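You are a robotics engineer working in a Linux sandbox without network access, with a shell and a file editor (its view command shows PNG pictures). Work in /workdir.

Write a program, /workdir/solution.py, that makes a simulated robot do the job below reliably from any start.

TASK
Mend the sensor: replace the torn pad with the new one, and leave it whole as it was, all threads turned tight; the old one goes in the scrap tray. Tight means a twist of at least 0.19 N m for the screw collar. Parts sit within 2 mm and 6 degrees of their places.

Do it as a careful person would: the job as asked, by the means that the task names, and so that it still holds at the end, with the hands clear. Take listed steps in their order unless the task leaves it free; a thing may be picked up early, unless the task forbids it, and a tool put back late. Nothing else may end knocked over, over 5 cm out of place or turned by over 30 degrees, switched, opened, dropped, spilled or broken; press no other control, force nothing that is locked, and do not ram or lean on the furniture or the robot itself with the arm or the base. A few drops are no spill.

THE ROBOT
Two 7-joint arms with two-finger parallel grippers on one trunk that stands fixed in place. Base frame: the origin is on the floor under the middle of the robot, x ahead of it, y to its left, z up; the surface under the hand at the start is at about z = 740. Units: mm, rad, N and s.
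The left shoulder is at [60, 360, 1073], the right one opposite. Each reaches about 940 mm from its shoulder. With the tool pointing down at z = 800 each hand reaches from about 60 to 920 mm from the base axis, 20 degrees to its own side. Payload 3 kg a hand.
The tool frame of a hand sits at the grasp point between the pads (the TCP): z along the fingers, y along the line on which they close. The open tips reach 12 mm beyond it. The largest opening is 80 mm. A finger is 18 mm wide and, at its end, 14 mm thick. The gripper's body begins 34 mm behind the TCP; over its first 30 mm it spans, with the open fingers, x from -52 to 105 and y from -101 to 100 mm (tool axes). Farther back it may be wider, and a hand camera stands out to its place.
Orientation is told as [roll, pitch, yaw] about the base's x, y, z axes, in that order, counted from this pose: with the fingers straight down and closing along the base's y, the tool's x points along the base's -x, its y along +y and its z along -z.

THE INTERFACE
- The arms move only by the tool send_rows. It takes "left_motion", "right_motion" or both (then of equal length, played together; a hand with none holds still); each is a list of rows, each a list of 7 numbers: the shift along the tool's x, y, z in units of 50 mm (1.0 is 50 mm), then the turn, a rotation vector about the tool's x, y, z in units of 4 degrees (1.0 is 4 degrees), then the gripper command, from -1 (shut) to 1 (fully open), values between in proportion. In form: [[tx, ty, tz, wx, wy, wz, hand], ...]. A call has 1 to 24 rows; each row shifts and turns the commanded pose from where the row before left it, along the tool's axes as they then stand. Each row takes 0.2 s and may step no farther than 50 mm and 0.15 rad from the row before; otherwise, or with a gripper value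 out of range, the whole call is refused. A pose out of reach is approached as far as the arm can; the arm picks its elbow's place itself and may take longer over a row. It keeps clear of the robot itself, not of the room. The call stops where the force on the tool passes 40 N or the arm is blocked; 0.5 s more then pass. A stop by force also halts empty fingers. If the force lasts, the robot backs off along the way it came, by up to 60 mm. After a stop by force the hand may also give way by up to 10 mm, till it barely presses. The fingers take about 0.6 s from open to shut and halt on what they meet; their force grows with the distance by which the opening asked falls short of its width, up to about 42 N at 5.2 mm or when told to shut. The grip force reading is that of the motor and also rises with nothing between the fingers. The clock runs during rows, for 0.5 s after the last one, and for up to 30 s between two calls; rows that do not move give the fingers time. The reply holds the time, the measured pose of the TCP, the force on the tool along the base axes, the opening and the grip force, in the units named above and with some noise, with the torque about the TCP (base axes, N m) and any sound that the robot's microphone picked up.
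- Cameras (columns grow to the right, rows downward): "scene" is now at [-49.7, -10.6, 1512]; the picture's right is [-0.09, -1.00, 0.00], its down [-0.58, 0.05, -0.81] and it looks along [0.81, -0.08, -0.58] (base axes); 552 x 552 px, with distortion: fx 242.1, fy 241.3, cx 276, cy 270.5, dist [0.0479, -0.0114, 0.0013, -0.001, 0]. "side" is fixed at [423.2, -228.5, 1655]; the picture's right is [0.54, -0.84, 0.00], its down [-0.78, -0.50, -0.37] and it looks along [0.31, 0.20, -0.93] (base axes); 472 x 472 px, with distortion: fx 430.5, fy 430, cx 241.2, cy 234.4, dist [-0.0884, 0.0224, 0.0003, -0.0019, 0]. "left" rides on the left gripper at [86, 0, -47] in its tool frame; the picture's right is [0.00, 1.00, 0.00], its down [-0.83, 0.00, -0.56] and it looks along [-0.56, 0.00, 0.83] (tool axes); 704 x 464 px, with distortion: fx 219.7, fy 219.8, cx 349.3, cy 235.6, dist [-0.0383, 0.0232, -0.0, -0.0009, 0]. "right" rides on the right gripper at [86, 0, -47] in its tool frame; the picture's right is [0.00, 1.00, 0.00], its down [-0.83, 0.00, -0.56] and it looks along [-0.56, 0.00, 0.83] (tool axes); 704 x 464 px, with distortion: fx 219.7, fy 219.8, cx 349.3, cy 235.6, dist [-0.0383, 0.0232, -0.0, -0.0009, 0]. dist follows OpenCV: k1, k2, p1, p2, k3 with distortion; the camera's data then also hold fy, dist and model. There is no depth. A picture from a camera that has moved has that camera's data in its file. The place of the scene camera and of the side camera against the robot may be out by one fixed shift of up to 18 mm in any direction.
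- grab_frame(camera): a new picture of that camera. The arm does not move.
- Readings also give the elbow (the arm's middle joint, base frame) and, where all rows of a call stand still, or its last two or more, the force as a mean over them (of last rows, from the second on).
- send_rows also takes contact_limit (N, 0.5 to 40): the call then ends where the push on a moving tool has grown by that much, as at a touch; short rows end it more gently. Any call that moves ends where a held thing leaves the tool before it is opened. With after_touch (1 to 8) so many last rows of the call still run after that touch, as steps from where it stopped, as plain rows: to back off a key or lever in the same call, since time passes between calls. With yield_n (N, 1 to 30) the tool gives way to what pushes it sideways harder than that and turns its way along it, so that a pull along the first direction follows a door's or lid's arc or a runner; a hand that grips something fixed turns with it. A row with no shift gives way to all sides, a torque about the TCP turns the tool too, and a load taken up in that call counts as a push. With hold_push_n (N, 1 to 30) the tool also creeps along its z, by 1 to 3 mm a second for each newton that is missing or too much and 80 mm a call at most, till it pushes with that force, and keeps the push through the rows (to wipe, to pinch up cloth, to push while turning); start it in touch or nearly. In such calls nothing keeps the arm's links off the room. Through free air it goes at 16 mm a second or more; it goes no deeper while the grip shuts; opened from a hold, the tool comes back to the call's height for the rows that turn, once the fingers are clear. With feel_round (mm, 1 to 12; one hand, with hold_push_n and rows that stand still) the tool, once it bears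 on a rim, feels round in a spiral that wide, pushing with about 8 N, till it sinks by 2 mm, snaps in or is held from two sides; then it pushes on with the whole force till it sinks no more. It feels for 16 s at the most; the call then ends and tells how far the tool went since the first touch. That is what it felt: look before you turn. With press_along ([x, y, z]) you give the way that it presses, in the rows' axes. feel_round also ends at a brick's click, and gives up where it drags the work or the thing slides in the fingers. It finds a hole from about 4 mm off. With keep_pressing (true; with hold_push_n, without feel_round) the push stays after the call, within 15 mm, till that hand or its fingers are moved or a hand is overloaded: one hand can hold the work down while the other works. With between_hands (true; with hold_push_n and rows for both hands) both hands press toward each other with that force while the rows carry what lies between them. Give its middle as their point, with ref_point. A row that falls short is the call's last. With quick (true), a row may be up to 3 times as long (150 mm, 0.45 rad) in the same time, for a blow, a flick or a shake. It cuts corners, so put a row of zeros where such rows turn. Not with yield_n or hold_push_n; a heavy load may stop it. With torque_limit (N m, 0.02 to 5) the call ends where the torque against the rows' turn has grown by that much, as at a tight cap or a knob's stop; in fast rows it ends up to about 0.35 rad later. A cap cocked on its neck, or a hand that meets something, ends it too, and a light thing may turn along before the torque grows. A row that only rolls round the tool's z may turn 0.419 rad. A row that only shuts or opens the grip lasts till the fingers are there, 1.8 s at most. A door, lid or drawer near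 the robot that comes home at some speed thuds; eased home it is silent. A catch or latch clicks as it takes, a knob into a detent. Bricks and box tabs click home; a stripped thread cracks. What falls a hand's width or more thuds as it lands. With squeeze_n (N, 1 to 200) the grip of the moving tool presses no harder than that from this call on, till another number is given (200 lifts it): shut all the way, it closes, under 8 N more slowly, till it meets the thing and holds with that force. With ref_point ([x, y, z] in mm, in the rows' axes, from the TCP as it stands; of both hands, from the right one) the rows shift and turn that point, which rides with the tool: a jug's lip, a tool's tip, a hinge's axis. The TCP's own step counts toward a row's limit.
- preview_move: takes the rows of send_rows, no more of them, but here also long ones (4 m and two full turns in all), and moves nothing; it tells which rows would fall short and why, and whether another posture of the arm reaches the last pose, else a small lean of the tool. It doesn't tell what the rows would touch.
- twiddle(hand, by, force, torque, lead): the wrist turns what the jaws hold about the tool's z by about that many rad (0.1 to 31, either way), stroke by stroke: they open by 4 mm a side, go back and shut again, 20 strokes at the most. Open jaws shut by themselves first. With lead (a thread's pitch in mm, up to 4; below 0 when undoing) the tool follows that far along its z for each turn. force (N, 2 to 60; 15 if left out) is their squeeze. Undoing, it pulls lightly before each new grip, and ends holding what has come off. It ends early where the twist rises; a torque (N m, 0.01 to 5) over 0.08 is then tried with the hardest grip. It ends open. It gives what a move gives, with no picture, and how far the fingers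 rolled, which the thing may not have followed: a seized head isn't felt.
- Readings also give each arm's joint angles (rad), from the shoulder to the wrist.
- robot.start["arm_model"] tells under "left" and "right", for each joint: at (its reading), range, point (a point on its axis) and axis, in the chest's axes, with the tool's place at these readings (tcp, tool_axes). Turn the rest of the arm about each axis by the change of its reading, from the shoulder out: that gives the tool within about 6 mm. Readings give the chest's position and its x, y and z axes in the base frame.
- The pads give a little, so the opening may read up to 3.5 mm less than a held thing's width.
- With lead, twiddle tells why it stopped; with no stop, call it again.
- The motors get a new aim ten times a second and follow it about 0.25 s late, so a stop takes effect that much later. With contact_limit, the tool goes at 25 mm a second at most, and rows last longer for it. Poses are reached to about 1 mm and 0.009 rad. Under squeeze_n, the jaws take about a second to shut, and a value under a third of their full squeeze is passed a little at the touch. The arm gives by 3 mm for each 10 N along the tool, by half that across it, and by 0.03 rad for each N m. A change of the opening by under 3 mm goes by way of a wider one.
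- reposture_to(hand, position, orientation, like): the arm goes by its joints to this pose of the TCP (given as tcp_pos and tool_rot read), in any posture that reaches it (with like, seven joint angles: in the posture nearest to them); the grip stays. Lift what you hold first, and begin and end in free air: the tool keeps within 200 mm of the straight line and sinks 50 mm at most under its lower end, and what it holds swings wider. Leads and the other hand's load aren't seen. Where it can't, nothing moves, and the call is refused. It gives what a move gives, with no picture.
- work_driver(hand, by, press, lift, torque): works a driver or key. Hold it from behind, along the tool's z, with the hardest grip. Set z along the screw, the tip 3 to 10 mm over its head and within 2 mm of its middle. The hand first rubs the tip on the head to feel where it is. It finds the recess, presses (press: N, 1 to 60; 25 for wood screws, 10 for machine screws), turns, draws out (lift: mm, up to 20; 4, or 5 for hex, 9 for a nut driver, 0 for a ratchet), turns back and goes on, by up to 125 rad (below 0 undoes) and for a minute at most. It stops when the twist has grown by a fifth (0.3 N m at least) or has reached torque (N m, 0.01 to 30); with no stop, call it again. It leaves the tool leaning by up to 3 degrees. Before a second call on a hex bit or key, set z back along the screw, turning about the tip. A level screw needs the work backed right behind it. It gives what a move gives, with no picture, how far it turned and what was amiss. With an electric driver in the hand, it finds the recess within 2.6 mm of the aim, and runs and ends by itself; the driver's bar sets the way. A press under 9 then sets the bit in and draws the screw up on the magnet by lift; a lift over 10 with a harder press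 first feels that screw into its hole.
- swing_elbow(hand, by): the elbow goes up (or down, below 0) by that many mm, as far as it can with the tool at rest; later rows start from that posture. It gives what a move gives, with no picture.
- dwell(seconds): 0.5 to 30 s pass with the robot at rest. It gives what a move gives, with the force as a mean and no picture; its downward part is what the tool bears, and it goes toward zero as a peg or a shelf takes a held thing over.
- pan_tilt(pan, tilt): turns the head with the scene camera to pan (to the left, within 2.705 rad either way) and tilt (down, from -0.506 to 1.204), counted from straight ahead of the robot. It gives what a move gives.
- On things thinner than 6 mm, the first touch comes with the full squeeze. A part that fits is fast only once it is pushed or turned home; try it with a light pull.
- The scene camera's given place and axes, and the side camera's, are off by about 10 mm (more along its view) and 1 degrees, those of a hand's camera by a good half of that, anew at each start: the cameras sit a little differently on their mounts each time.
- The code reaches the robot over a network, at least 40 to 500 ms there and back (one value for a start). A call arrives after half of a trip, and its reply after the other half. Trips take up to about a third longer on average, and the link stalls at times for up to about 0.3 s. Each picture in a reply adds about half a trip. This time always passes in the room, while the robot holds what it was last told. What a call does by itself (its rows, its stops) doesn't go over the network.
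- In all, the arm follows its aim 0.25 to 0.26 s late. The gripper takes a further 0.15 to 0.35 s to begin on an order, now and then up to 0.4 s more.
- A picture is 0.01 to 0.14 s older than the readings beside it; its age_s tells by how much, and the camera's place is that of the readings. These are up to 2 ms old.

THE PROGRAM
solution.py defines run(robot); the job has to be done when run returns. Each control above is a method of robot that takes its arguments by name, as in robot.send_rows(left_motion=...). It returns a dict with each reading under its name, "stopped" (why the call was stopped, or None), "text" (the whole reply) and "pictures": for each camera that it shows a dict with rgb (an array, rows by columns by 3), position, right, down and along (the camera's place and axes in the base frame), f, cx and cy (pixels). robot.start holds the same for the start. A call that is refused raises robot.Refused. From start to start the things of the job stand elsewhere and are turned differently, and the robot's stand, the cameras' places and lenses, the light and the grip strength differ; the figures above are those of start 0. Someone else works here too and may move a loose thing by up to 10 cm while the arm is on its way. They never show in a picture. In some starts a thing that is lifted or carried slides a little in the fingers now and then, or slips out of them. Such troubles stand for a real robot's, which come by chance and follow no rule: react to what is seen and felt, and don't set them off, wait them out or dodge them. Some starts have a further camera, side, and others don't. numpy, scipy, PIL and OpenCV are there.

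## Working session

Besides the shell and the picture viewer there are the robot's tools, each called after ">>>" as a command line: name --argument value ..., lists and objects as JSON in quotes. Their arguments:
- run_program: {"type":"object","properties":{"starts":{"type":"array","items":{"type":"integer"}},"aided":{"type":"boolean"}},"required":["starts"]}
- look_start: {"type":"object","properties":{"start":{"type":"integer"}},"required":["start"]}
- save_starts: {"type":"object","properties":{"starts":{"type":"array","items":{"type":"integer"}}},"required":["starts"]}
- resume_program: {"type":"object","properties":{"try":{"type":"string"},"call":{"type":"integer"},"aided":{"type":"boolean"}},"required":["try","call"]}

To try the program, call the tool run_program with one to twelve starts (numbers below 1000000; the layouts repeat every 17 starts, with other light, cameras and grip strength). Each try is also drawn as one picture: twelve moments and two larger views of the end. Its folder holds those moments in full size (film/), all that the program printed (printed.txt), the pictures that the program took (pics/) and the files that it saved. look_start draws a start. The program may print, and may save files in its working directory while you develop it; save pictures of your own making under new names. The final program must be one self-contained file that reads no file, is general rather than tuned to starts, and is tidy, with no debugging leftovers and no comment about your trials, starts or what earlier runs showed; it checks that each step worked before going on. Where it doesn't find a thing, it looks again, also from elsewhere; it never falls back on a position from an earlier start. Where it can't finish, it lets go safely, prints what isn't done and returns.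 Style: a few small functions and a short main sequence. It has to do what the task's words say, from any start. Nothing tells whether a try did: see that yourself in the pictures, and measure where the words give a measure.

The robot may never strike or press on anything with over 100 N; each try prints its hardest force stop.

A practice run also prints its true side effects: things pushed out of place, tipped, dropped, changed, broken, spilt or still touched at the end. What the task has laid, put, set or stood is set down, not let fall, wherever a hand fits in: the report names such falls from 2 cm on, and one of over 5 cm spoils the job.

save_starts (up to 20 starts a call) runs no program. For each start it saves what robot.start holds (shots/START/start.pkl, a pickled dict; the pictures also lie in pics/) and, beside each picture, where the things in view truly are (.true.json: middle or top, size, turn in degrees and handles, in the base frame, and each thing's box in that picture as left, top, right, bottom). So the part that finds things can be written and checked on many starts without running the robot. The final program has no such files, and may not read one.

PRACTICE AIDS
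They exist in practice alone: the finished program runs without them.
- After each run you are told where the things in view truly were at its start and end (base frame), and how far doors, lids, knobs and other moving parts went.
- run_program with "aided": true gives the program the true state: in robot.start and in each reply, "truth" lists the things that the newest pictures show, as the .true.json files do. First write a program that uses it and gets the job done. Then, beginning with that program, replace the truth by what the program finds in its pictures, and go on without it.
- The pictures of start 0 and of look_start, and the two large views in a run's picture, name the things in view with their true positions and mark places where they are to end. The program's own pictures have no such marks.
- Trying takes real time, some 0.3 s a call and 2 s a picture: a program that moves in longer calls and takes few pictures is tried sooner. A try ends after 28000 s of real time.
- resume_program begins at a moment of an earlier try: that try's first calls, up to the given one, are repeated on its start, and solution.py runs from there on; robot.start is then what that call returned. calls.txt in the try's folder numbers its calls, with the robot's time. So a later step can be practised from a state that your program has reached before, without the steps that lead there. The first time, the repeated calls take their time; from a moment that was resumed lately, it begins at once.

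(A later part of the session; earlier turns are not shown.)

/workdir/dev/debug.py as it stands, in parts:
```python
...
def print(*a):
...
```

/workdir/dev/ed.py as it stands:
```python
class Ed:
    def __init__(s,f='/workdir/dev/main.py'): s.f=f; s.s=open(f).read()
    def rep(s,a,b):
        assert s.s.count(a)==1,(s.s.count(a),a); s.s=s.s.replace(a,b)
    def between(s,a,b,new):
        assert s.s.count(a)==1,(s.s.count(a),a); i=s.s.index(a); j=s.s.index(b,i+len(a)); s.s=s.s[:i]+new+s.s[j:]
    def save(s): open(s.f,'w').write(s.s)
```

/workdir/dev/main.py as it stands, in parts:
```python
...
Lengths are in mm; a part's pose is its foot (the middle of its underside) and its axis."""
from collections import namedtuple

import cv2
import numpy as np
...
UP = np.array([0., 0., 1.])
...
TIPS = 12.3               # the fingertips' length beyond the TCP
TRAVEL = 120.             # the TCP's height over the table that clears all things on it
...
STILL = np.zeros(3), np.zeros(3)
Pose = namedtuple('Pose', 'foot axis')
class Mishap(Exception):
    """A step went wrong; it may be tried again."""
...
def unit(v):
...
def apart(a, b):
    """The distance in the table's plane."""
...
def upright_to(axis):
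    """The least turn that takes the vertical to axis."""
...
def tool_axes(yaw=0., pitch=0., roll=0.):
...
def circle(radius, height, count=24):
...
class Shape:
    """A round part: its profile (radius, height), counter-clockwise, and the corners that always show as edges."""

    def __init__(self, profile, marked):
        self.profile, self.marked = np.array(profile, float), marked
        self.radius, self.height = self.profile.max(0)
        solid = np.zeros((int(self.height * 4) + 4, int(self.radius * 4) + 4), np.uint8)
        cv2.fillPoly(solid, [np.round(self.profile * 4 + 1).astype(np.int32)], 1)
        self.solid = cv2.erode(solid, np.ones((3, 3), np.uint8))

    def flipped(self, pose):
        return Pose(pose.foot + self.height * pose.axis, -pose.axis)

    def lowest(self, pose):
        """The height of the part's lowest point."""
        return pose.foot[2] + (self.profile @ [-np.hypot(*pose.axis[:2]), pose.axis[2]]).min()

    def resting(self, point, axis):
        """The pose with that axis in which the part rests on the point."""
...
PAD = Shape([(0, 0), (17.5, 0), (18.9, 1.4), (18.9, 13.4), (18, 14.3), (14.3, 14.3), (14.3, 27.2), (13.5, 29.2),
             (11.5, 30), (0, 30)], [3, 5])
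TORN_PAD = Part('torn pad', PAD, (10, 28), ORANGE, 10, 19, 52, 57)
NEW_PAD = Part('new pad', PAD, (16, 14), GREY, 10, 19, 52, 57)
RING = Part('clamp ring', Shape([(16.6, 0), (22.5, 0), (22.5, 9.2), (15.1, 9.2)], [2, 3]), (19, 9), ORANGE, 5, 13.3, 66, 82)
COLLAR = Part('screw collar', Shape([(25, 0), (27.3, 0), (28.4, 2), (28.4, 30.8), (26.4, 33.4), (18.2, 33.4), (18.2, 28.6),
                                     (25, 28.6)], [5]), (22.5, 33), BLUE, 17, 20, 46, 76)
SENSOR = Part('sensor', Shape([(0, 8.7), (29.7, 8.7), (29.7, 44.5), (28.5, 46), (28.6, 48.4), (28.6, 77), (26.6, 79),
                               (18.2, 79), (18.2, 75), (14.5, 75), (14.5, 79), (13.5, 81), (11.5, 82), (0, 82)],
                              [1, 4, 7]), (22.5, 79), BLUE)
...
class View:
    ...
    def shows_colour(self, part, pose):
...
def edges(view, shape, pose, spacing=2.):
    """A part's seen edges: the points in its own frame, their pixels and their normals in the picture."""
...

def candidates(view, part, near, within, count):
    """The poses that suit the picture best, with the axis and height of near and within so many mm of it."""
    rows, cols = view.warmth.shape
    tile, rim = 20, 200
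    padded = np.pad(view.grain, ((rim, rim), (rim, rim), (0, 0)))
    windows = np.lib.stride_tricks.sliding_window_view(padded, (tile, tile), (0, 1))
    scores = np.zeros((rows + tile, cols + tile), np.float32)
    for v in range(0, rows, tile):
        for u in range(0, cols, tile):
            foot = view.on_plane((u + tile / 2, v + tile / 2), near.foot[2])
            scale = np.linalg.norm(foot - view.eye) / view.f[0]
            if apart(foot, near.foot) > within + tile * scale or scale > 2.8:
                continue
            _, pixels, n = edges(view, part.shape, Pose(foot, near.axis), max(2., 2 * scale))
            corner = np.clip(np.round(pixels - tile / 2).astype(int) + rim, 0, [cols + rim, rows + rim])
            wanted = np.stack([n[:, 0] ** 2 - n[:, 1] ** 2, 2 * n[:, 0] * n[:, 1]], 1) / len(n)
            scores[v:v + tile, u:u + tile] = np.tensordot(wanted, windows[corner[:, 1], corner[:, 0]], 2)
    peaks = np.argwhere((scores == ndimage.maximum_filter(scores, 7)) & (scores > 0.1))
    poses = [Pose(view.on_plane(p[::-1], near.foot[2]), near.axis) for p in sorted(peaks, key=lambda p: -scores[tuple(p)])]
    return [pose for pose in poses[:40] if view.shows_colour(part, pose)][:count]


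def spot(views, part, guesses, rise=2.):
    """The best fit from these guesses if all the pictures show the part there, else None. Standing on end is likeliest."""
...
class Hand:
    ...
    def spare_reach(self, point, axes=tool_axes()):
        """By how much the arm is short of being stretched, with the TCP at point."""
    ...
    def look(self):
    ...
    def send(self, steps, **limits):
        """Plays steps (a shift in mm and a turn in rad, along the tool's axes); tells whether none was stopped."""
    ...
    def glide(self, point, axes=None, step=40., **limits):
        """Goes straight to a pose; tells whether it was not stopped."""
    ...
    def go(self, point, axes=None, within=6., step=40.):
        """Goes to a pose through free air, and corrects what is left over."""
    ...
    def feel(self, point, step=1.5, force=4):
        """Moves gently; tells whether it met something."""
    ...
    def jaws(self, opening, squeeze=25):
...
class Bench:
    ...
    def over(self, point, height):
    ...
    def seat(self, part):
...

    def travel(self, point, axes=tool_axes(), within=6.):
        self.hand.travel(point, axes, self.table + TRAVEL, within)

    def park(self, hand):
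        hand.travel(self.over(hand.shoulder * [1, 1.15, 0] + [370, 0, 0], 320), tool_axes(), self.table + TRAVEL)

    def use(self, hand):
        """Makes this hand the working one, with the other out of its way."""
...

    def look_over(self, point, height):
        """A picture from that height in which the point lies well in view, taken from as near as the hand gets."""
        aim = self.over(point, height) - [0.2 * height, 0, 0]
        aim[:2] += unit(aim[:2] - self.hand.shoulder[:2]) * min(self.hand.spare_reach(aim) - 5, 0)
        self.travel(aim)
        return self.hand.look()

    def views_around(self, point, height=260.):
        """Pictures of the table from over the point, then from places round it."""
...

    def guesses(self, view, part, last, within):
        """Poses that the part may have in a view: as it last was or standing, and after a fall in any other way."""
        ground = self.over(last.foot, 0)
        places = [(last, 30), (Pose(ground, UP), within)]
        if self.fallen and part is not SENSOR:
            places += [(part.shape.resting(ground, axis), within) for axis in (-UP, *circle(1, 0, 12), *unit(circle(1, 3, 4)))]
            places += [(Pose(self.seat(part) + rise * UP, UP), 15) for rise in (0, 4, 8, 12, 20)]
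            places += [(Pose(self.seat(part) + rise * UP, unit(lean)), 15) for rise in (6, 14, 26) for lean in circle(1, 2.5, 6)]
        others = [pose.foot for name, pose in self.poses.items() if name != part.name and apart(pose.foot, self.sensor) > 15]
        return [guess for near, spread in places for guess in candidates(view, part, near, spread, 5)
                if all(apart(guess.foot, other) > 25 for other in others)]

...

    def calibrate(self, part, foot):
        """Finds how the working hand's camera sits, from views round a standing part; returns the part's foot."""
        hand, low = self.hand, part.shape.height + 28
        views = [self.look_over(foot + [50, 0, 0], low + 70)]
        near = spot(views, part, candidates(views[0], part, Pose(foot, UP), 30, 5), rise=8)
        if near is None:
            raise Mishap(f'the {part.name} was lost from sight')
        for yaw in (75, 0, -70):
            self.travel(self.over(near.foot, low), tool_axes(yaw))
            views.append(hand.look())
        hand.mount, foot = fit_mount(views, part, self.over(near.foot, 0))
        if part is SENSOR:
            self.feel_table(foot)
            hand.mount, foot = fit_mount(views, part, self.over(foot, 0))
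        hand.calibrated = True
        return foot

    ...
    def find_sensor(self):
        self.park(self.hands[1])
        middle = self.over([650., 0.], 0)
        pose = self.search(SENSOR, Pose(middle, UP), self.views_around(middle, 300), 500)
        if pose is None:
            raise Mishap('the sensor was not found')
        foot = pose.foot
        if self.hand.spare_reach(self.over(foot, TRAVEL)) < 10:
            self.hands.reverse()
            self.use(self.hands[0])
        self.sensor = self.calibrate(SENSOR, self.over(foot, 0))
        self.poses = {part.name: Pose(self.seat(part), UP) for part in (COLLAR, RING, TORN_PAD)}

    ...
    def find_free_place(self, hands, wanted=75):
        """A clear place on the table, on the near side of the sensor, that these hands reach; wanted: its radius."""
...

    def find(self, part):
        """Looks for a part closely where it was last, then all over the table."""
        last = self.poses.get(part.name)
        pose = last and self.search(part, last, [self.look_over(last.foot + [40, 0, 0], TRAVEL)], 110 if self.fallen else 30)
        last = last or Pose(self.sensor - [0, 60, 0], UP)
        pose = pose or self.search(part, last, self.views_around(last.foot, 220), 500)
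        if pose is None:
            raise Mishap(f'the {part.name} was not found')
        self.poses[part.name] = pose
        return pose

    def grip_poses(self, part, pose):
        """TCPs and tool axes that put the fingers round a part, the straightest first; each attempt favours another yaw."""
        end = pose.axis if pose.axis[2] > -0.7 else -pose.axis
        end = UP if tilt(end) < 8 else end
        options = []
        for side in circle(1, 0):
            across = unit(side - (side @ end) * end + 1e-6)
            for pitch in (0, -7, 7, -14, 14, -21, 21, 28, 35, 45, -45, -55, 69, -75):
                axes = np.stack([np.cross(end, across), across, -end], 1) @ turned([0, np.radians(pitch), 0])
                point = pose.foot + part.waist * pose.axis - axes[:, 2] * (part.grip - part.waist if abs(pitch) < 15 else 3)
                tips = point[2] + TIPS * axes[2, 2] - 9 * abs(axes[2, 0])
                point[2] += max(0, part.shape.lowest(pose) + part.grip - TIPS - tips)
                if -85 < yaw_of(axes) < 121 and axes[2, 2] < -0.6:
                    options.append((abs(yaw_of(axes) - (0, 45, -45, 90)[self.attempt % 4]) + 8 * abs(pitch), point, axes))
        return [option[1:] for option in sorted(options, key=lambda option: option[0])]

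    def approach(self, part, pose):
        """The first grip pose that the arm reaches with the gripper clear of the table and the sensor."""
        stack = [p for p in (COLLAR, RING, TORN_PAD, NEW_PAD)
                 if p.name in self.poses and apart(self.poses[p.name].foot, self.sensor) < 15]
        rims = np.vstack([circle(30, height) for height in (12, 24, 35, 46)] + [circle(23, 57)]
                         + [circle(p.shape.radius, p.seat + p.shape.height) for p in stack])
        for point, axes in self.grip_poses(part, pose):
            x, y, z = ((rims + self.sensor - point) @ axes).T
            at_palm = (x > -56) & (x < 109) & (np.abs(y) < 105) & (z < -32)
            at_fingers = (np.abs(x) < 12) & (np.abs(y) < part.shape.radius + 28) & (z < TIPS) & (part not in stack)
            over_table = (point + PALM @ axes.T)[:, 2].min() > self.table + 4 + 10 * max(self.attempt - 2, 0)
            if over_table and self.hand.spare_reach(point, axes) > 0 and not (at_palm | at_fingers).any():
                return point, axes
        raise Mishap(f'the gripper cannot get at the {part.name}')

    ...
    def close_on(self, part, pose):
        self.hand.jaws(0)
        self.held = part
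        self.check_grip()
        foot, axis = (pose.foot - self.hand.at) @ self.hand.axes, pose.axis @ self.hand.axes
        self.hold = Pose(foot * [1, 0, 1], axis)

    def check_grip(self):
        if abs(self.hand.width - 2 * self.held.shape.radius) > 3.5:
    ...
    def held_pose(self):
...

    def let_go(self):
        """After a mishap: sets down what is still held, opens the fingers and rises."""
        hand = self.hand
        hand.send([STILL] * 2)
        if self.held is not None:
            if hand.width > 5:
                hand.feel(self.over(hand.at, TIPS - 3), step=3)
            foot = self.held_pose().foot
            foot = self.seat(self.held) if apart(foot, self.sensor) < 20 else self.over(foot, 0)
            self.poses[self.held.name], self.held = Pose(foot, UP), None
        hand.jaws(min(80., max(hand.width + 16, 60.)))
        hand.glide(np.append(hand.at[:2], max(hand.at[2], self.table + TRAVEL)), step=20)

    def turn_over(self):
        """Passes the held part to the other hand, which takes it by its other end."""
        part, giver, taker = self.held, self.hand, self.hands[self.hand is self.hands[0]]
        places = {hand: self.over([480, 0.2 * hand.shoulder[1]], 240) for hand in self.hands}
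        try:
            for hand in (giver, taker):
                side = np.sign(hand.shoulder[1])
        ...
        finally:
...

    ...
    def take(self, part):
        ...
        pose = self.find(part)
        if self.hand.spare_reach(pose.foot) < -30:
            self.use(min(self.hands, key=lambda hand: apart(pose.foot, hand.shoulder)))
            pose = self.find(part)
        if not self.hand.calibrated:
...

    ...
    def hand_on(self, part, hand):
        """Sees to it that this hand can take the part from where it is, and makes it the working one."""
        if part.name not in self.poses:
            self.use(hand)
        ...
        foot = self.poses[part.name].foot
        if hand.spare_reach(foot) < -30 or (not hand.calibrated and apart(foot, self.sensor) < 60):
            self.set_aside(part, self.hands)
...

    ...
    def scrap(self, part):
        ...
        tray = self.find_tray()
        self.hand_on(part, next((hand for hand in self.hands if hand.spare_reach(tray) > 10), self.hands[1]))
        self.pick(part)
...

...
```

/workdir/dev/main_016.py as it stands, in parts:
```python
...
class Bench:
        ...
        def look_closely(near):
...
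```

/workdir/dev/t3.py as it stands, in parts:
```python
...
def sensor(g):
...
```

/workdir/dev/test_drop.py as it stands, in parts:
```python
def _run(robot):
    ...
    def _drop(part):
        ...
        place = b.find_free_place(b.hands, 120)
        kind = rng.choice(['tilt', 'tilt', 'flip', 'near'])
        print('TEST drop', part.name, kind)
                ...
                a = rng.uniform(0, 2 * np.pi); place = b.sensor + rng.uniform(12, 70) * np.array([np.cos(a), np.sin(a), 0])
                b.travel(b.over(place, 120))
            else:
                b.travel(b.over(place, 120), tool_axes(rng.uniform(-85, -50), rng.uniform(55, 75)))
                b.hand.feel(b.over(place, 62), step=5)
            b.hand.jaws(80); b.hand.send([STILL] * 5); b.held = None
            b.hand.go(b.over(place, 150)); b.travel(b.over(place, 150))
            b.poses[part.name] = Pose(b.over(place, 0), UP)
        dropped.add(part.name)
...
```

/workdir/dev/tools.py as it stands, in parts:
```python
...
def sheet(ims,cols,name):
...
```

View /workdir/pics/t10.png

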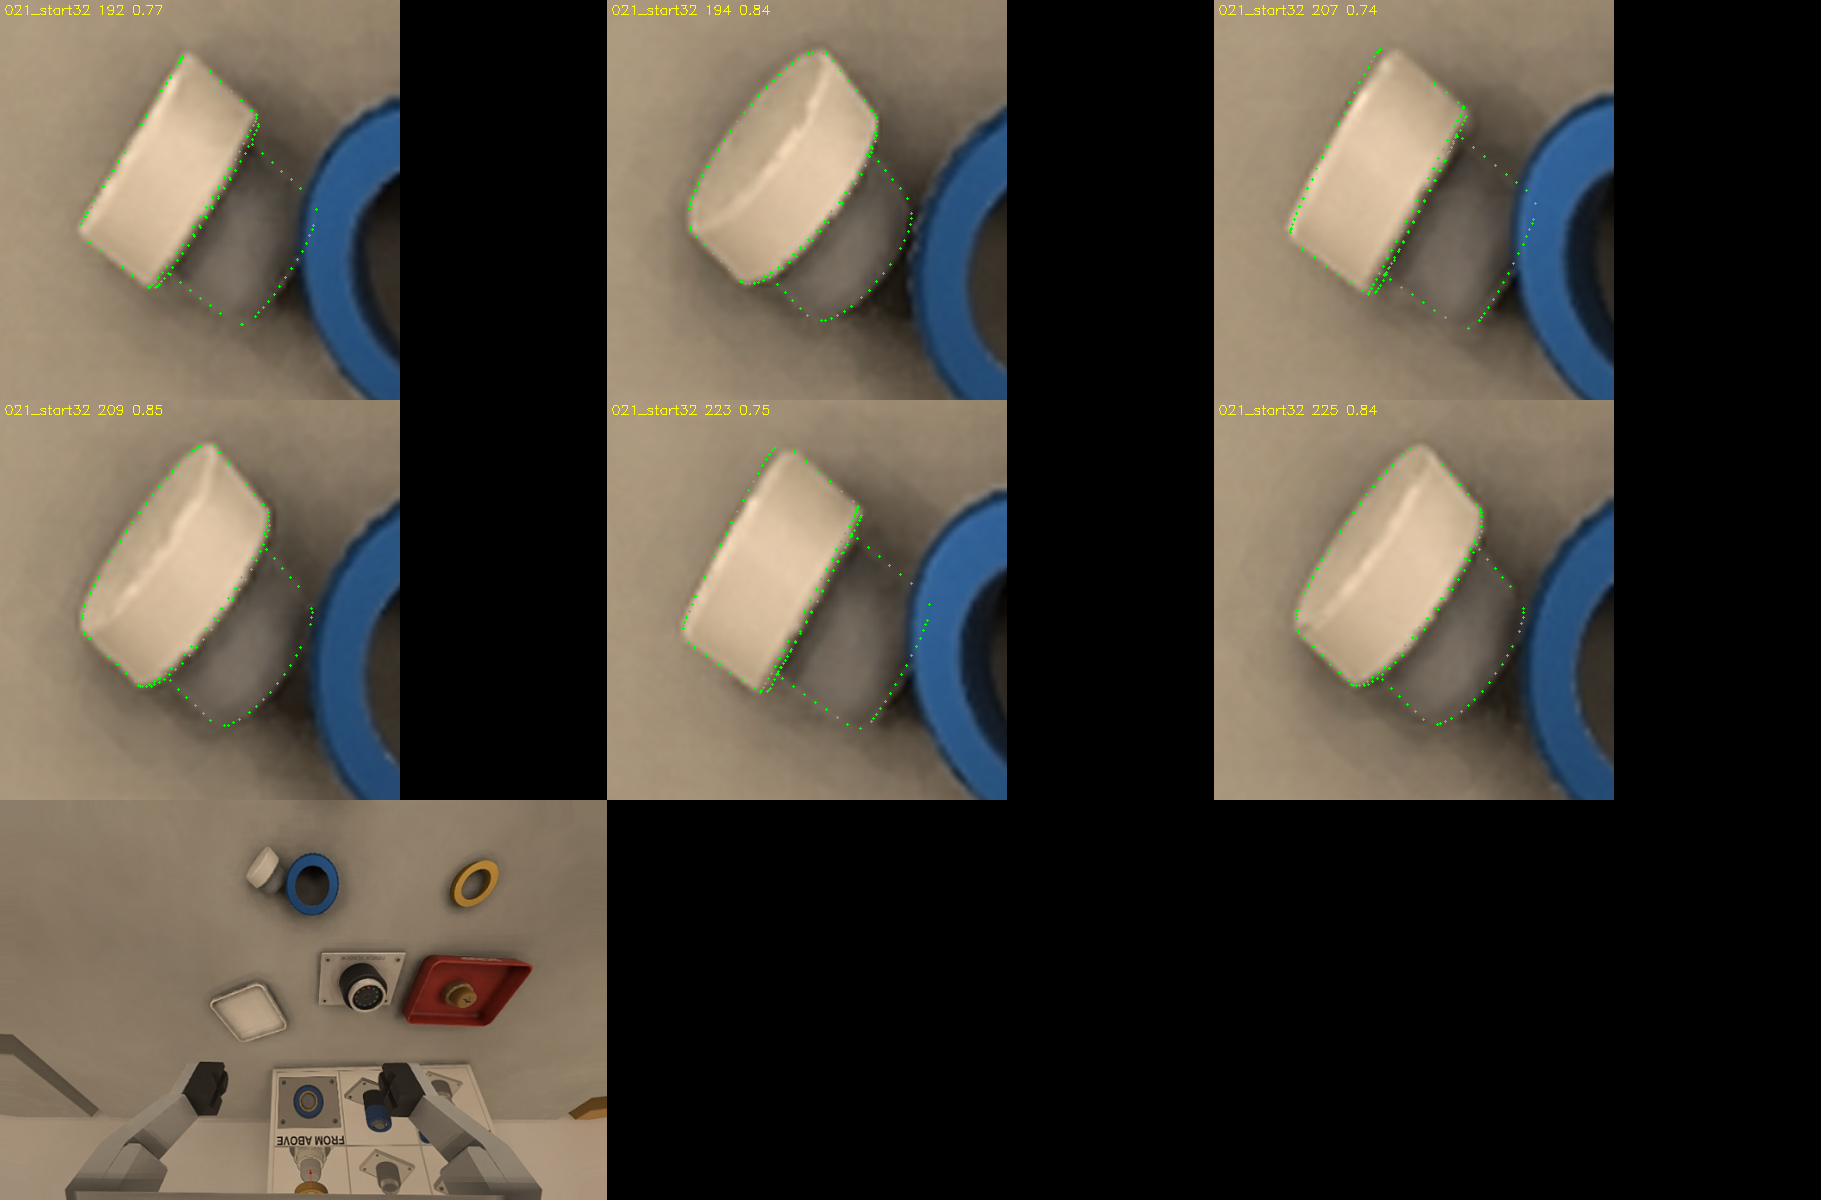

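```bash
cd /workdir && python3 - <<'E'
import sys; sys.path.insert(0,'dev')
from tools import *
fs=sorted(glob.glob('shots/*/pics/000_scene.png'),key=lambda f:int(f.split('/')[1]))[:18]
print(len(fs))
sheet([cv2.resize(np.array(Image.open(f).convert('RGB')),(330,330),interpolation=cv2.INTER_AREA) for f in fs],6,'scenes.png')
E
```

```text
17
```

View /workdir/pics/scenes.png

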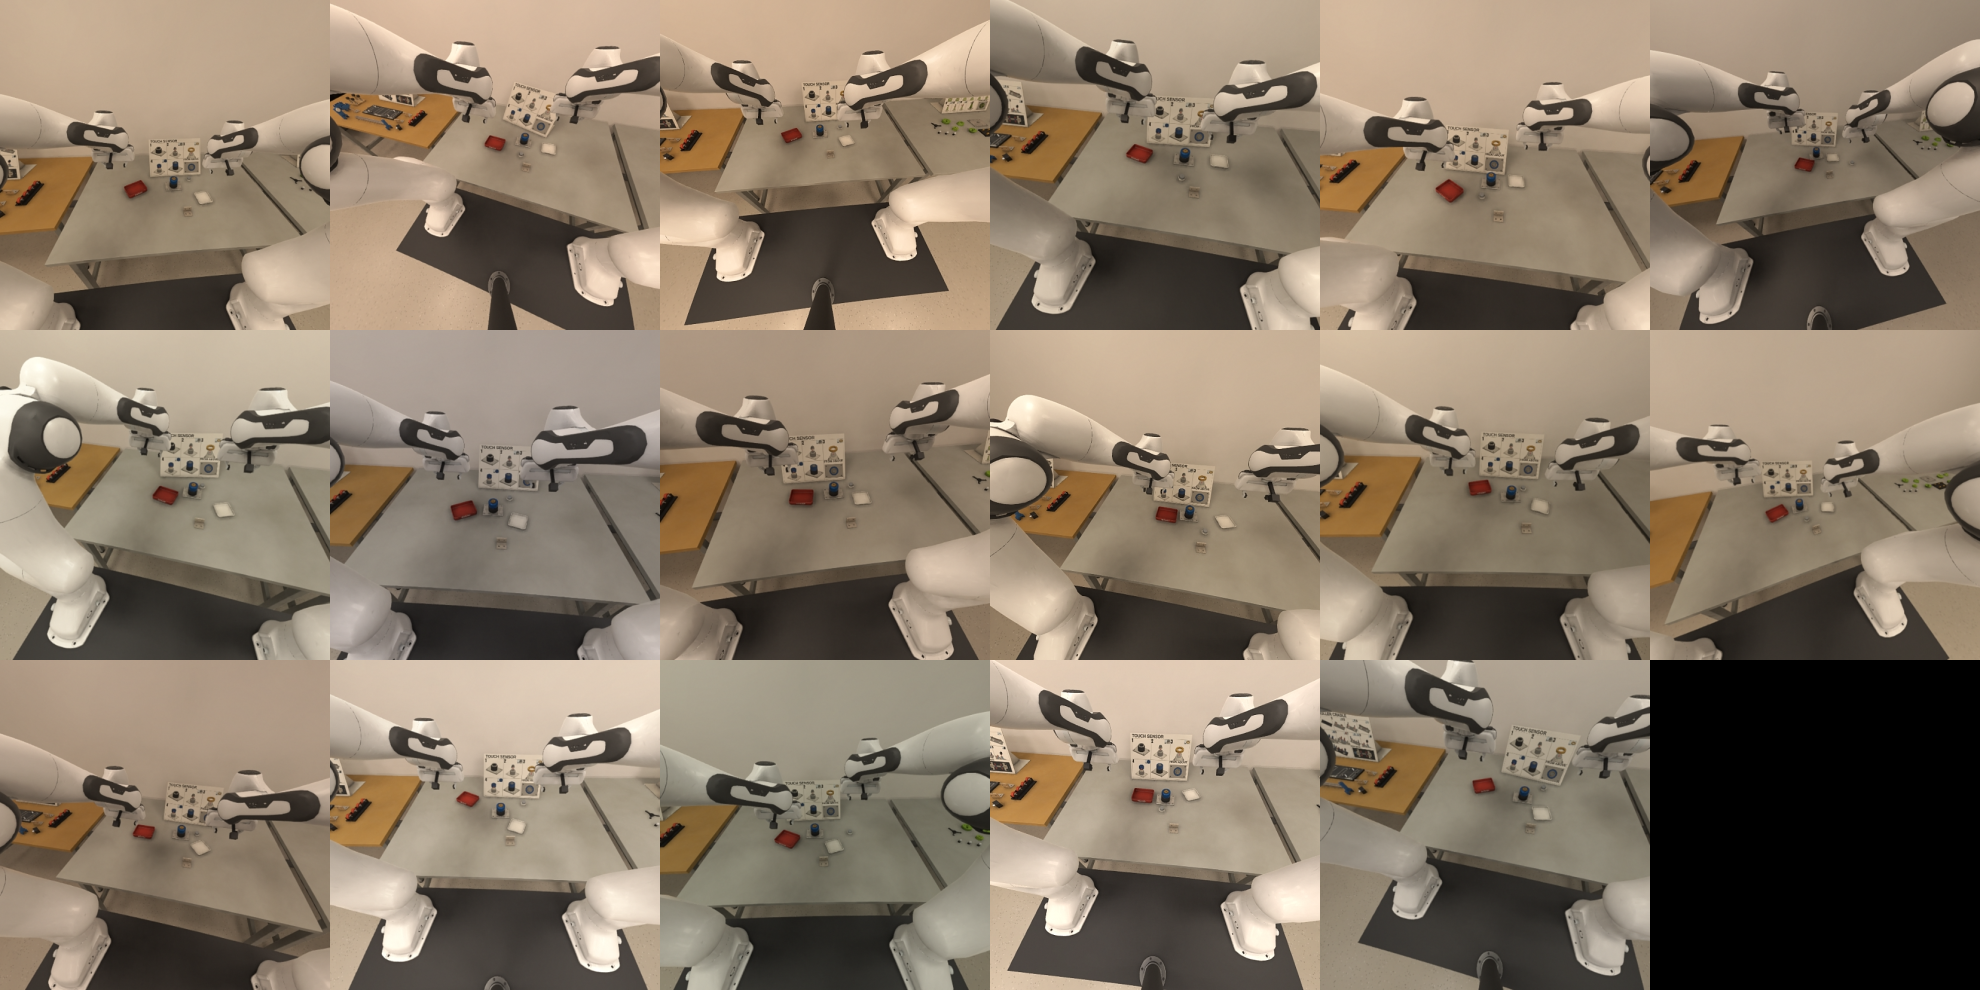

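```bash
cd /workdir && cp dev/main.py dev/main_021.py && python3 - <<'E'
import sys,re; sys.path.insert(0,'dev')
from ed import Ed
e=Ed()
e.rep('''    """A round part: its profile (radius, height), counter-clockwise, and the corners that always show as edges."""

    def __init__(self, profile, marked):
        self.profile, self.marked = np.array(profile, float), marked''','''    """A round part: its profile (radius, height), counter-clockwise, the corners that always show as edges,
    and the slope of its axis when it lies on its side."""

    def __init__(self, profile, marked, lying=0.):
        self.profile, self.marked, self.lying = np.array(profile, float), marked, lying''')
e.rep("(11.5, 30), (0, 30)], [3, 5])","(11.5, 30), (0, 30)], [3, 5], -0.3)")
e.rep("hand.travel(self.over(hand.shoulder * [1, 1.15, 0] + [370, 0, 0], 320), tool_axes(), self.table + TRAVEL)",
      "hand.travel(self.over(hand.shoulder * 1.5 + [330, 0, 0], 320), tool_axes(), self.table + TRAVEL)")
e.between("    def guesses(self, view, part, last, within):","    def calibrate(self, part, foot):",'''    def stances(self, part, point):
        """The ways in which a part may rest on the table: standing, and after a fall upside down, lying or leaning."""
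        fallen = [-UP, *unit(circle(1, part.shape.lying, 16)), *unit(circle(1, 3, 4))]
        return [part.shape.resting(self.over(point, 0), axis) for axis in [UP] + fallen * self.fallen]

    def perches(self, part):
        """The ways in which a fallen part may have come to rest on the sensor."""
        poses = [Pose(self.seat(part) + rise * UP, UP) for rise in (0, 4, 8, 12, 20)]
        poses += [Pose(self.seat(part) + rise * UP, axis) for rise in (6, 14, 26) for axis in unit(circle(1, 2.5, 6))]
        return poses * self.fallen

    def search(self, part, views, places):
        """The part's pose from the next view that shows it; places: poses, each with how far from it to look.

        A second picture from the side tells a real part from a printed one."""
        hand = self.hand
        others = [pose.foot for other, pose in self.poses.items() if other is not part and not self.on_sensor(pose)]
        for view in views:
            hand.go(hand.at + [0, np.copysign(0.3 * (hand.at[2] - self.table) + 15, hand.shoulder[1] - hand.at[1]), 0])
            guesses = [guess for near, within in places for guess in candidates(view, part, near, within)
                       if all(apart(guess.foot, other) > 25 for other in others)]
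            pose = spot([view, hand.look()], part, guesses, 2 + 2 * self.fallen if hand.calibrated else 8)
            if pose is not None:
                return pose
        return None

''')
e.rep("def candidates(view, part, near, within, count):","def candidates(view, part, near, within):")
e.rep("if view.shows_colour(part, pose)][:count]","if view.shows_colour(part, pose)][:4 + within // 50]")
e.rep("Pose(foot, UP), 30, 5), rise=8)","Pose(foot, UP), 30), rise=8)")
e.rep("pose = self.search(SENSOR, Pose(middle, UP), self.views_around(middle, 300), 500)","pose = self.search(SENSOR, self.views_around(middle, 300), [(Pose(middle, UP), 500)])")
e.between("    def find(self, part):","    def grip_poses(",'''    def look_closely(self, part, near):
        places = [(near, 30)] + [(pose, 110 if self.fallen else 30) for pose in self.stances(part, near.foot)]
        places += [(pose, 15) for pose in self.perches(part)]
        return self.search(part, [self.look_over(near.foot + [40, 0, 0], TRAVEL)], places)

    def find(self, part):
        """Looks for a part closely where it was last, then all over the table and closely at what is seen there."""
        last = self.poses.get(part)
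        pose = last and self.look_closely(part, last)
        middle = last.foot if last else self.sensor - [0, 60, 0]
        views = self.views_around(middle, 220)
        while pose is None:
            seen = self.search(part, views, [(stance, 500) for stance in self.stances(part, middle)])
            if seen is None:
                raise Mishap(f'the {part.name} was not found')
            pose = self.look_closely(part, seen)
        self.poses[part] = pose
        return pose

''')
e.between("        stack = [p for p in (COLLAR, RING, TORN_PAD, NEW_PAD)","            over_table =",'''        rims = [self.sensor + circle(radius, z) for radius, z in ((30, 12), (30, 24), (30, 35), (30, 46), (23, 57))]
        rims += [other.shape.rim(place) for other, place in self.poses.items() if other is not part]
        for point, axes in self.grip_poses(part, pose):
            x, y, z = ((np.vstack(rims) - point) @ axes).T
            at_palm = (x > -56) & (x < 109) & (np.abs(y) < 105) & (z < -32)
            at_fingers = (np.abs(x) < 12) & (np.abs(y) < part.shape.radius + 28) & (z < TIPS) & (not self.on_sensor(pose))
''')
e.rep("with the gripper clear of the table and the sensor.","with the gripper clear of the table, the sensor and the parts.")
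e.rep('''    def lowest(self, pose):''','''    def rim(self, pose):
        return circle(self.radius, self.height) @ upright_to(pose.axis).T + pose.foot

    def lowest(self, pose):''')
e.rep('''    def travel(self, point, axes=tool_axes(), within=6.):
        self.hand.travel(''','''    def on_sensor(self, pose):
        return apart(pose.foot, self.sensor) < 15

    def travel(self, point, axes=tool_axes(), within=6.):
        self.hand.travel(''')
e.rep('''    def look_over(self, point, height):''','''    def hand_for(self, point, hand):
        """This hand if it reaches the point, else the one that comes nearer."""
        return hand if hand.spare_reach(point) > 0 else max(self.hands, key=lambda each: each.spare_reach(point))

    def look_over(self, point, height):''')
e.rep('''        if self.hand.spare_reach(pose.foot) < -30:
            self.use(min(self.hands, key=lambda hand: apart(pose.foot, hand.shoulder)))
            pose = self.find(part)''','''        hand = self.hand_for(pose.foot, self.hand)
        if hand is not self.hand:
            self.use(hand)
            pose = self.find(part)''')
e.rep("if hand.spare_reach(foot) < -30 or (not hand.calibrated","if self.hand_for(foot, hand) is not hand or (not hand.calibrated")
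e.rep("self.hand_on(part, next((hand for hand in self.hands if hand.spare_reach(tray) > 10), self.hands[1]))","self.hand_on(part, self.hand_for(tray + [10, 0, 0], self.hands[0]))")
e.rep("{part.name: Pose(self.seat(part), UP) for part in","{part: Pose(self.seat(part), UP) for part in")
e.rep("if part.name not in self.poses:","if part not in self.poses:")
e.save()
s=open('dev/main.py').read()
s=s.replace('self.poses[part.name]','self.poses[part]').replace('self.poses[self.held.name]','self.poses[self.held]')
open('dev/main.py','w').write(s)
s=open('dev/test_drop.py').read().replace('b.poses[part.name]','b.poses[part]').replace("tool_axes(rng.uniform(-85, -50), rng.uniform(55, 75))","tool_axes(rng.uniform(-85, -50), rng.uniform(50, 62))").replace("b.over(place, 62)","b.over(place, 100)").replace("['tilt', 'tilt', 'flip', 'near']","['tilt', 'near', 'near', 'flip', 'near']")
open('dev/test_drop.py','w').write(s)
E
grep -n 'name\]' dev/main.py; python3 -c "import sys; sys.path.insert(0,'dev'); import main"; python3 -m pyflakes dev/main.py 2>/dev/null; cat dev/main.py dev/debug.py dev/test_drop.py > solution.py
awk '/TEST drop new pad near/{f=1} /TEST drop new pad tilt/{f=0} f' runs/021_start29/log.txt | grep -v ' PIC \|= fit' | head -70 | cut -c1-230
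```

```text
!!! TEST drop new pad near
181 354s go R[736.1, 80.4, 876.9] r[0.0, 0.1, 0.2] F[-0.0, 0.0, 1.0] T-0.01 w36.7 >> right hand out of reach, approached as far as the arm can: row 7 (row 7: the arm is stretched; short by 31.0 mm and 0.0 rad)
        * new pad[735, 80, 874]t0
182 355s go R[736.6, 79.9, 875.2] r[0.1, 0.0, 0.2] F[0.0, -0.0, -0.0] T-0.02 w36.7 >> right hand out of reach, approached as far as the arm can: row 1 (row 1: the arm is stretched; short by 30.0 mm and 0.0 rad)
        * new pad[736, 80, 872]t0
183 356s go R[737.0, 79.3, 874.2] r[0.0, 0.1, 0.2] F[1.0, -0.0, 0.0] T-0.01 w36.7 >> right hand out of reach, approached as far as the arm can: row 1 (row 1: the arm is stretched; short by 27.0 mm and 0.0 rad)
        * new pad[736, 79, 871]t0
!!! Trouble: the right arm fell short of its aim.
184 357s let_go R[737.0, 79.3, 874.2] r[0.0, 0.1, 0.2] F[-0.0, -0.0, -1.0] T0.01 w36.7 
185 362s let_go>feel R[736.7, 78.6, 815.2] r[0.2, -0.2, 0.2] F[0.0, 1.0, 0.0] T0.01 w36.7 >> stopped in row 22 (right hand): the force on the tool changed by as much as was asked; the commanded pose now lies on the row's line, as 
        * new pad[736, 79, 812]t1
186 364s let_go>jaws R[736.7, 78.6, 815.1] r[0.2, -0.2, 0.2] F[0.0, 1.0, 0.0] T0.01 w59.8 
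        * new pad[755, 229, 755]t1
187 366s let_go R[737.3, 79.3, 860.2] r[0.2, -0.2, 0.2] F[-1.0, 1.0, 0.0] T0.0 w59.8 
        * new pad[754, 231, 755]t0
188 368s pick>take>find>look_over>go R[733.2, 65.8, 860.5] r[0.2, -0.2, 0.2] F[1.0, 0.0, 1.0] T0.0 w59.8 
190 370s pick>take>find>search>go R[733.3, 13.9, 859.1] r[0.2, -0.2, 0.1] F[0.0, -1.0, 0.0] T0.0 w59.8 
     = spot new pad 198 None
192 388s pick>take>find>search>views_around>look_over>go R[693.4, 78.9, 959.9] r[0.2, -0.2, 0.2] F[-0.0, -0.0, -0.0] T0.02 w59.8 
194 390s pick>take>find>search>go R[692.3, -1.2, 961.7] r[0.2, -0.2, 0.2] F[0.0, 0.0, 0.0] T-0.02 w59.8 
     = spot new pad 184 [756.2, 229.8, 740.5] tilt 0.2
196 415s pick>take>use>park>go R[429.6, -414.7, 1055.6] r[0.2, -0.2, 0.2] F[-0.0, 1.0, -0.0] T-0.01 w59.8 
197 418s pick>take>find>look_over>go L[770.9, 231.8, 858.5] r[-0.2, -0.1, -0.3] F[-0.0, -0.0, 0.0] T0.03 w52.9 
199 421s pick>take>find>search>go L[771.4, 281.4, 859.0] r[-0.2, -0.1, -0.3] F[0.0, -1.0, -0.0] T0.02 w52.9 
     = spot new pad 165 [754.1, 230.8, 741.3] tilt 0.6
201 432s pick>take>grasp>jaws L[771.5, 281.4, 859.1] r[-0.2, -0.1, -0.3] F[0.0, 0.0, 1.0] T0.02 w59.6 
202 434s pick>take>grasp>go L[753.4, 229.8, 860.6] r[-0.1, 0.1, 45.1] F[-0.0, -0.0, -1.0] T0.0 w59.6 
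203 436s pick>take>grasp>go L[754.4, 232.6, 793.2] r[-0.1, 0.2, 45.1] F[-0.0, 0.0, -0.0] T0.01 w59.6 
205 439s pick>take>grasp>feel L[754.9, 231.2, 780.5] r[-0.1, 0.2, 45.1] F[0.0, 0.0, -0.0] T0.01 w59.6 >> stopped in row 7 (left hand): the force on the tool changed by as much as was asked; the commanded pose now lies on the row's
!!! Trouble: the fingers met something on the way to the new pad.
206 440s let_go L[754.9, 231.2, 780.5] r[-0.1, 0.1, 45.1] F[0.0, -0.0, -0.0] T-0.02 w59.6 
207 442s let_go>jaws L[754.9, 231.2, 780.5] r[-0.1, 0.1, 45.1] F[-0.0, 1.0, -1.0] T0.03 w75.7 
208 444s let_go L[754.8, 231.9, 859.8] r[-0.1, 0.1, 45.1] F[1.0, 0.0, -0.0] T0.01 w75.7 
209 446s pick>take>find>look_over>go L[770.3, 229.7, 860.0] r[0.1, 0.2, -0.2] F[0.0, -0.0, 0.0] T0.01 w75.7 
211 449s pick>take>find>search>go L[768.1, 280.5, 859.6] r[0.1, 0.2, -0.2] F[0.0, -0.0, -0.0] T0.01 w75.7 
     = spot new pad 181 [753.9, 230.9, 741.8] tilt 0.6
213 461s pick>take>grasp>jaws L[768.2, 280.5, 859.8] r[0.1, 0.2, -0.2] F[1.0, 0.0, 0.0] T-0.02 w59.8 
214 463s pick>take>grasp>go L[755.6, 231.0, 859.8] r[0.3, -0.2, -44.7] F[-1.0, -1.0, -0.0] T0.02 w59.8 
215 465s pick>take>grasp>go L[752.3, 230.0, 795.4] r[0.1, 0.0, -45.1] F[-0.0, 0.0, 0.0] T0.0 w59.8 
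217 469s pick>take>grasp>feel L[754.6, 233.9, 765.0] r[0.1, 0.0, -45.1] F[0.0, -1.0, 1.0] T-0.02 w59.8 
!!! Trouble: the new pad is no longer where it was seen.
219 471s let_go L[754.6, 234.0, 765.0] r[0.1, 0.0, -45.1] F[-1.0, -0.0, 0.0] T0.0 w59.8 
220 473s let_go>jaws L[754.6, 233.9, 765.0] r[0.1, 0.0, -45.1] F[-1.0, 1.0, -0.0] T0.0 w75.8 
221 475s let_go L[753.7, 235.0, 860.2] r[0.1, 0.0, -45.1] F[-1.0, -0.0, -0.0] T-0.04 w75.8 
222 478s pick>take>find>look_over>go L[770.6, 229.3, 860.2] r[-0.2, 0.0, 0.3] F[-0.0, -0.0, 0.0] T0.04 w75.8 
224 480s pick>take>find>search>go L[770.4, 279.3, 859.0] r[-0.1, 0.0, 0.2] F[0.0, -0.0, -0.0] T0.03 w75.8 
     = spot new pad 178 [754.3, 230.9, 741.8] tilt 1.4
226 493s pick>take>grasp>jaws L[770.4, 279.3, 859.2] r[-0.1, 0.0, 0.2] F[-0.0, -1.0, -0.0] T0.0 w59.7 
227 497s pick>take>grasp>go L[754.7, 231.4, 860.9] r[0.0, -0.4, 89.9] F[0.0, 0.0, 0.0] T0.01 w59.7 
228 498s pick>take>grasp>go L[755.4, 231.0, 794.7] r[0.0, -0.4, 89.9] F[0.0, -0.0, -0.0] T0.01 w59.7 
230 502s pick>take>grasp>feel L[752.5, 229.2, 765.1] r[0.0, -0.4, 89.9] F[-0.0, 1.0, 1.0] T0.01 w59.7 
232 505s pick>take>grasp>feel L[754.3, 231.1, 761.0] r[0.0, -0.4, 89.9] F[-0.0, -0.0, 0.0] T-0.02 w59.7 
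233 506s pick>take>grasp>feel L[754.2, 230.8, 760.0] r[0.0, -0.4, 89.9] F[0.0, -0.0, -0.0] T0.02 w59.7 
234 508s pick>take>grasp>close_on>jaws L[754.6, 231.0, 759.8] r[0.0, -0.4, 89.9] F[0.0, 0.0, 0.0] T0.0 w36.4 
        * new pad[755, 232, 755]t0
235 510s pick>take>lift>pull>feel L[754.4, 231.6, 768.3] r[0.0, -0.4, 89.9] F[-0.0, -1.0, 0.0] T0.06 w36.4 
        * new pad[754, 232, 764]t0
236 513s pick>take>lift>go L[754.5, 231.8, 860.2] r[0.0, 0.0, 90.0] F[0.0, -2.0, -1.0] T0.01 w36.4 
        * new pad[754, 232, 855]t0
237 516s find_free_place>views_around>look_over>go L[557.1, 48.8, 998.5] r[0.3, -0.2, 0.3] F[0.0, -1.0, -1.0] T-0.02 w36.4 
        * new pad[557, 49, 994]t0
        * new pad[558, 49, 994]t0
     = find_free_place [502.5, 243.6, 740.0]
```

```bash
cd /workdir && python3 - <<'E'
import sys,re; sys.path.insert(0,'dev')
from ed import Ed
e=Ed()
e.rep('''        self.held = part
        self.check_grip()
        foot, axis = (pose.foot - self.hand.at) @ self.hand.axes, pose.axis @ self.hand.axes
        self.hold = Pose(foot * [1, 0, 1], axis)
''','''        foot, axis = (pose.foot - self.hand.at) @ self.hand.axes, pose.axis @ self.hand.axes
        self.held, self.hold = part, Pose(foot * [1, 0, 1], axis)
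        self.check_grip()
''')
e.between("    def let_go(self):","    def turn_over(self):",'''    def let_go(self):
        """After a mishap: sets down what is still held, opens the fingers and rises."""
        hand, part = self.hand, self.held
        hand.send([STILL] * 2)
        if part is not None:
            pose = self.held_pose()
            height = part.shape.lowest(pose) - self.table
            if hand.width > 5 and height > (part.entry if self.on_sensor(pose) else 8):
                with suppress(Mishap):
                    self.travel(self.find_free_place([hand]) + TRAVEL * UP)
            if hand.width > 5:
                hand.feel(self.over(hand.at, TIPS - 3), step=3)
            pose = self.held_pose()
            self.poses[part], self.held = Pose(self.seat(part) if self.on_sensor(pose) else self.over(pose.foot, 0), UP), None
        hand.jaws(min(80., max(hand.width + 16, 60.)))
        hand.glide(np.append(hand.at[:2], max(hand.at[2], self.table + TRAVEL)), step=20)

''')
e.rep("from collections import namedtuple\n","from collections import namedtuple\nfrom contextlib import suppress\n")
e.save()
s=open('dev/test_drop.py').read().replace("b.travel(b.over(place, 120))\n","place[:2] += unit(place[:2] - b.hand.shoulder[:2]) * min(b.hand.spare_reach(b.over(place, 120)) - 5, 0)\n                b.travel(b.over(place, 120))\n")
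open('dev/test_drop.py','w').write(s)
E
cat dev/main.py dev/debug.py dev/test_drop.py > solution.py; python3 -c "import solution"; rm -f log.txt
```

```text
(no output)
```

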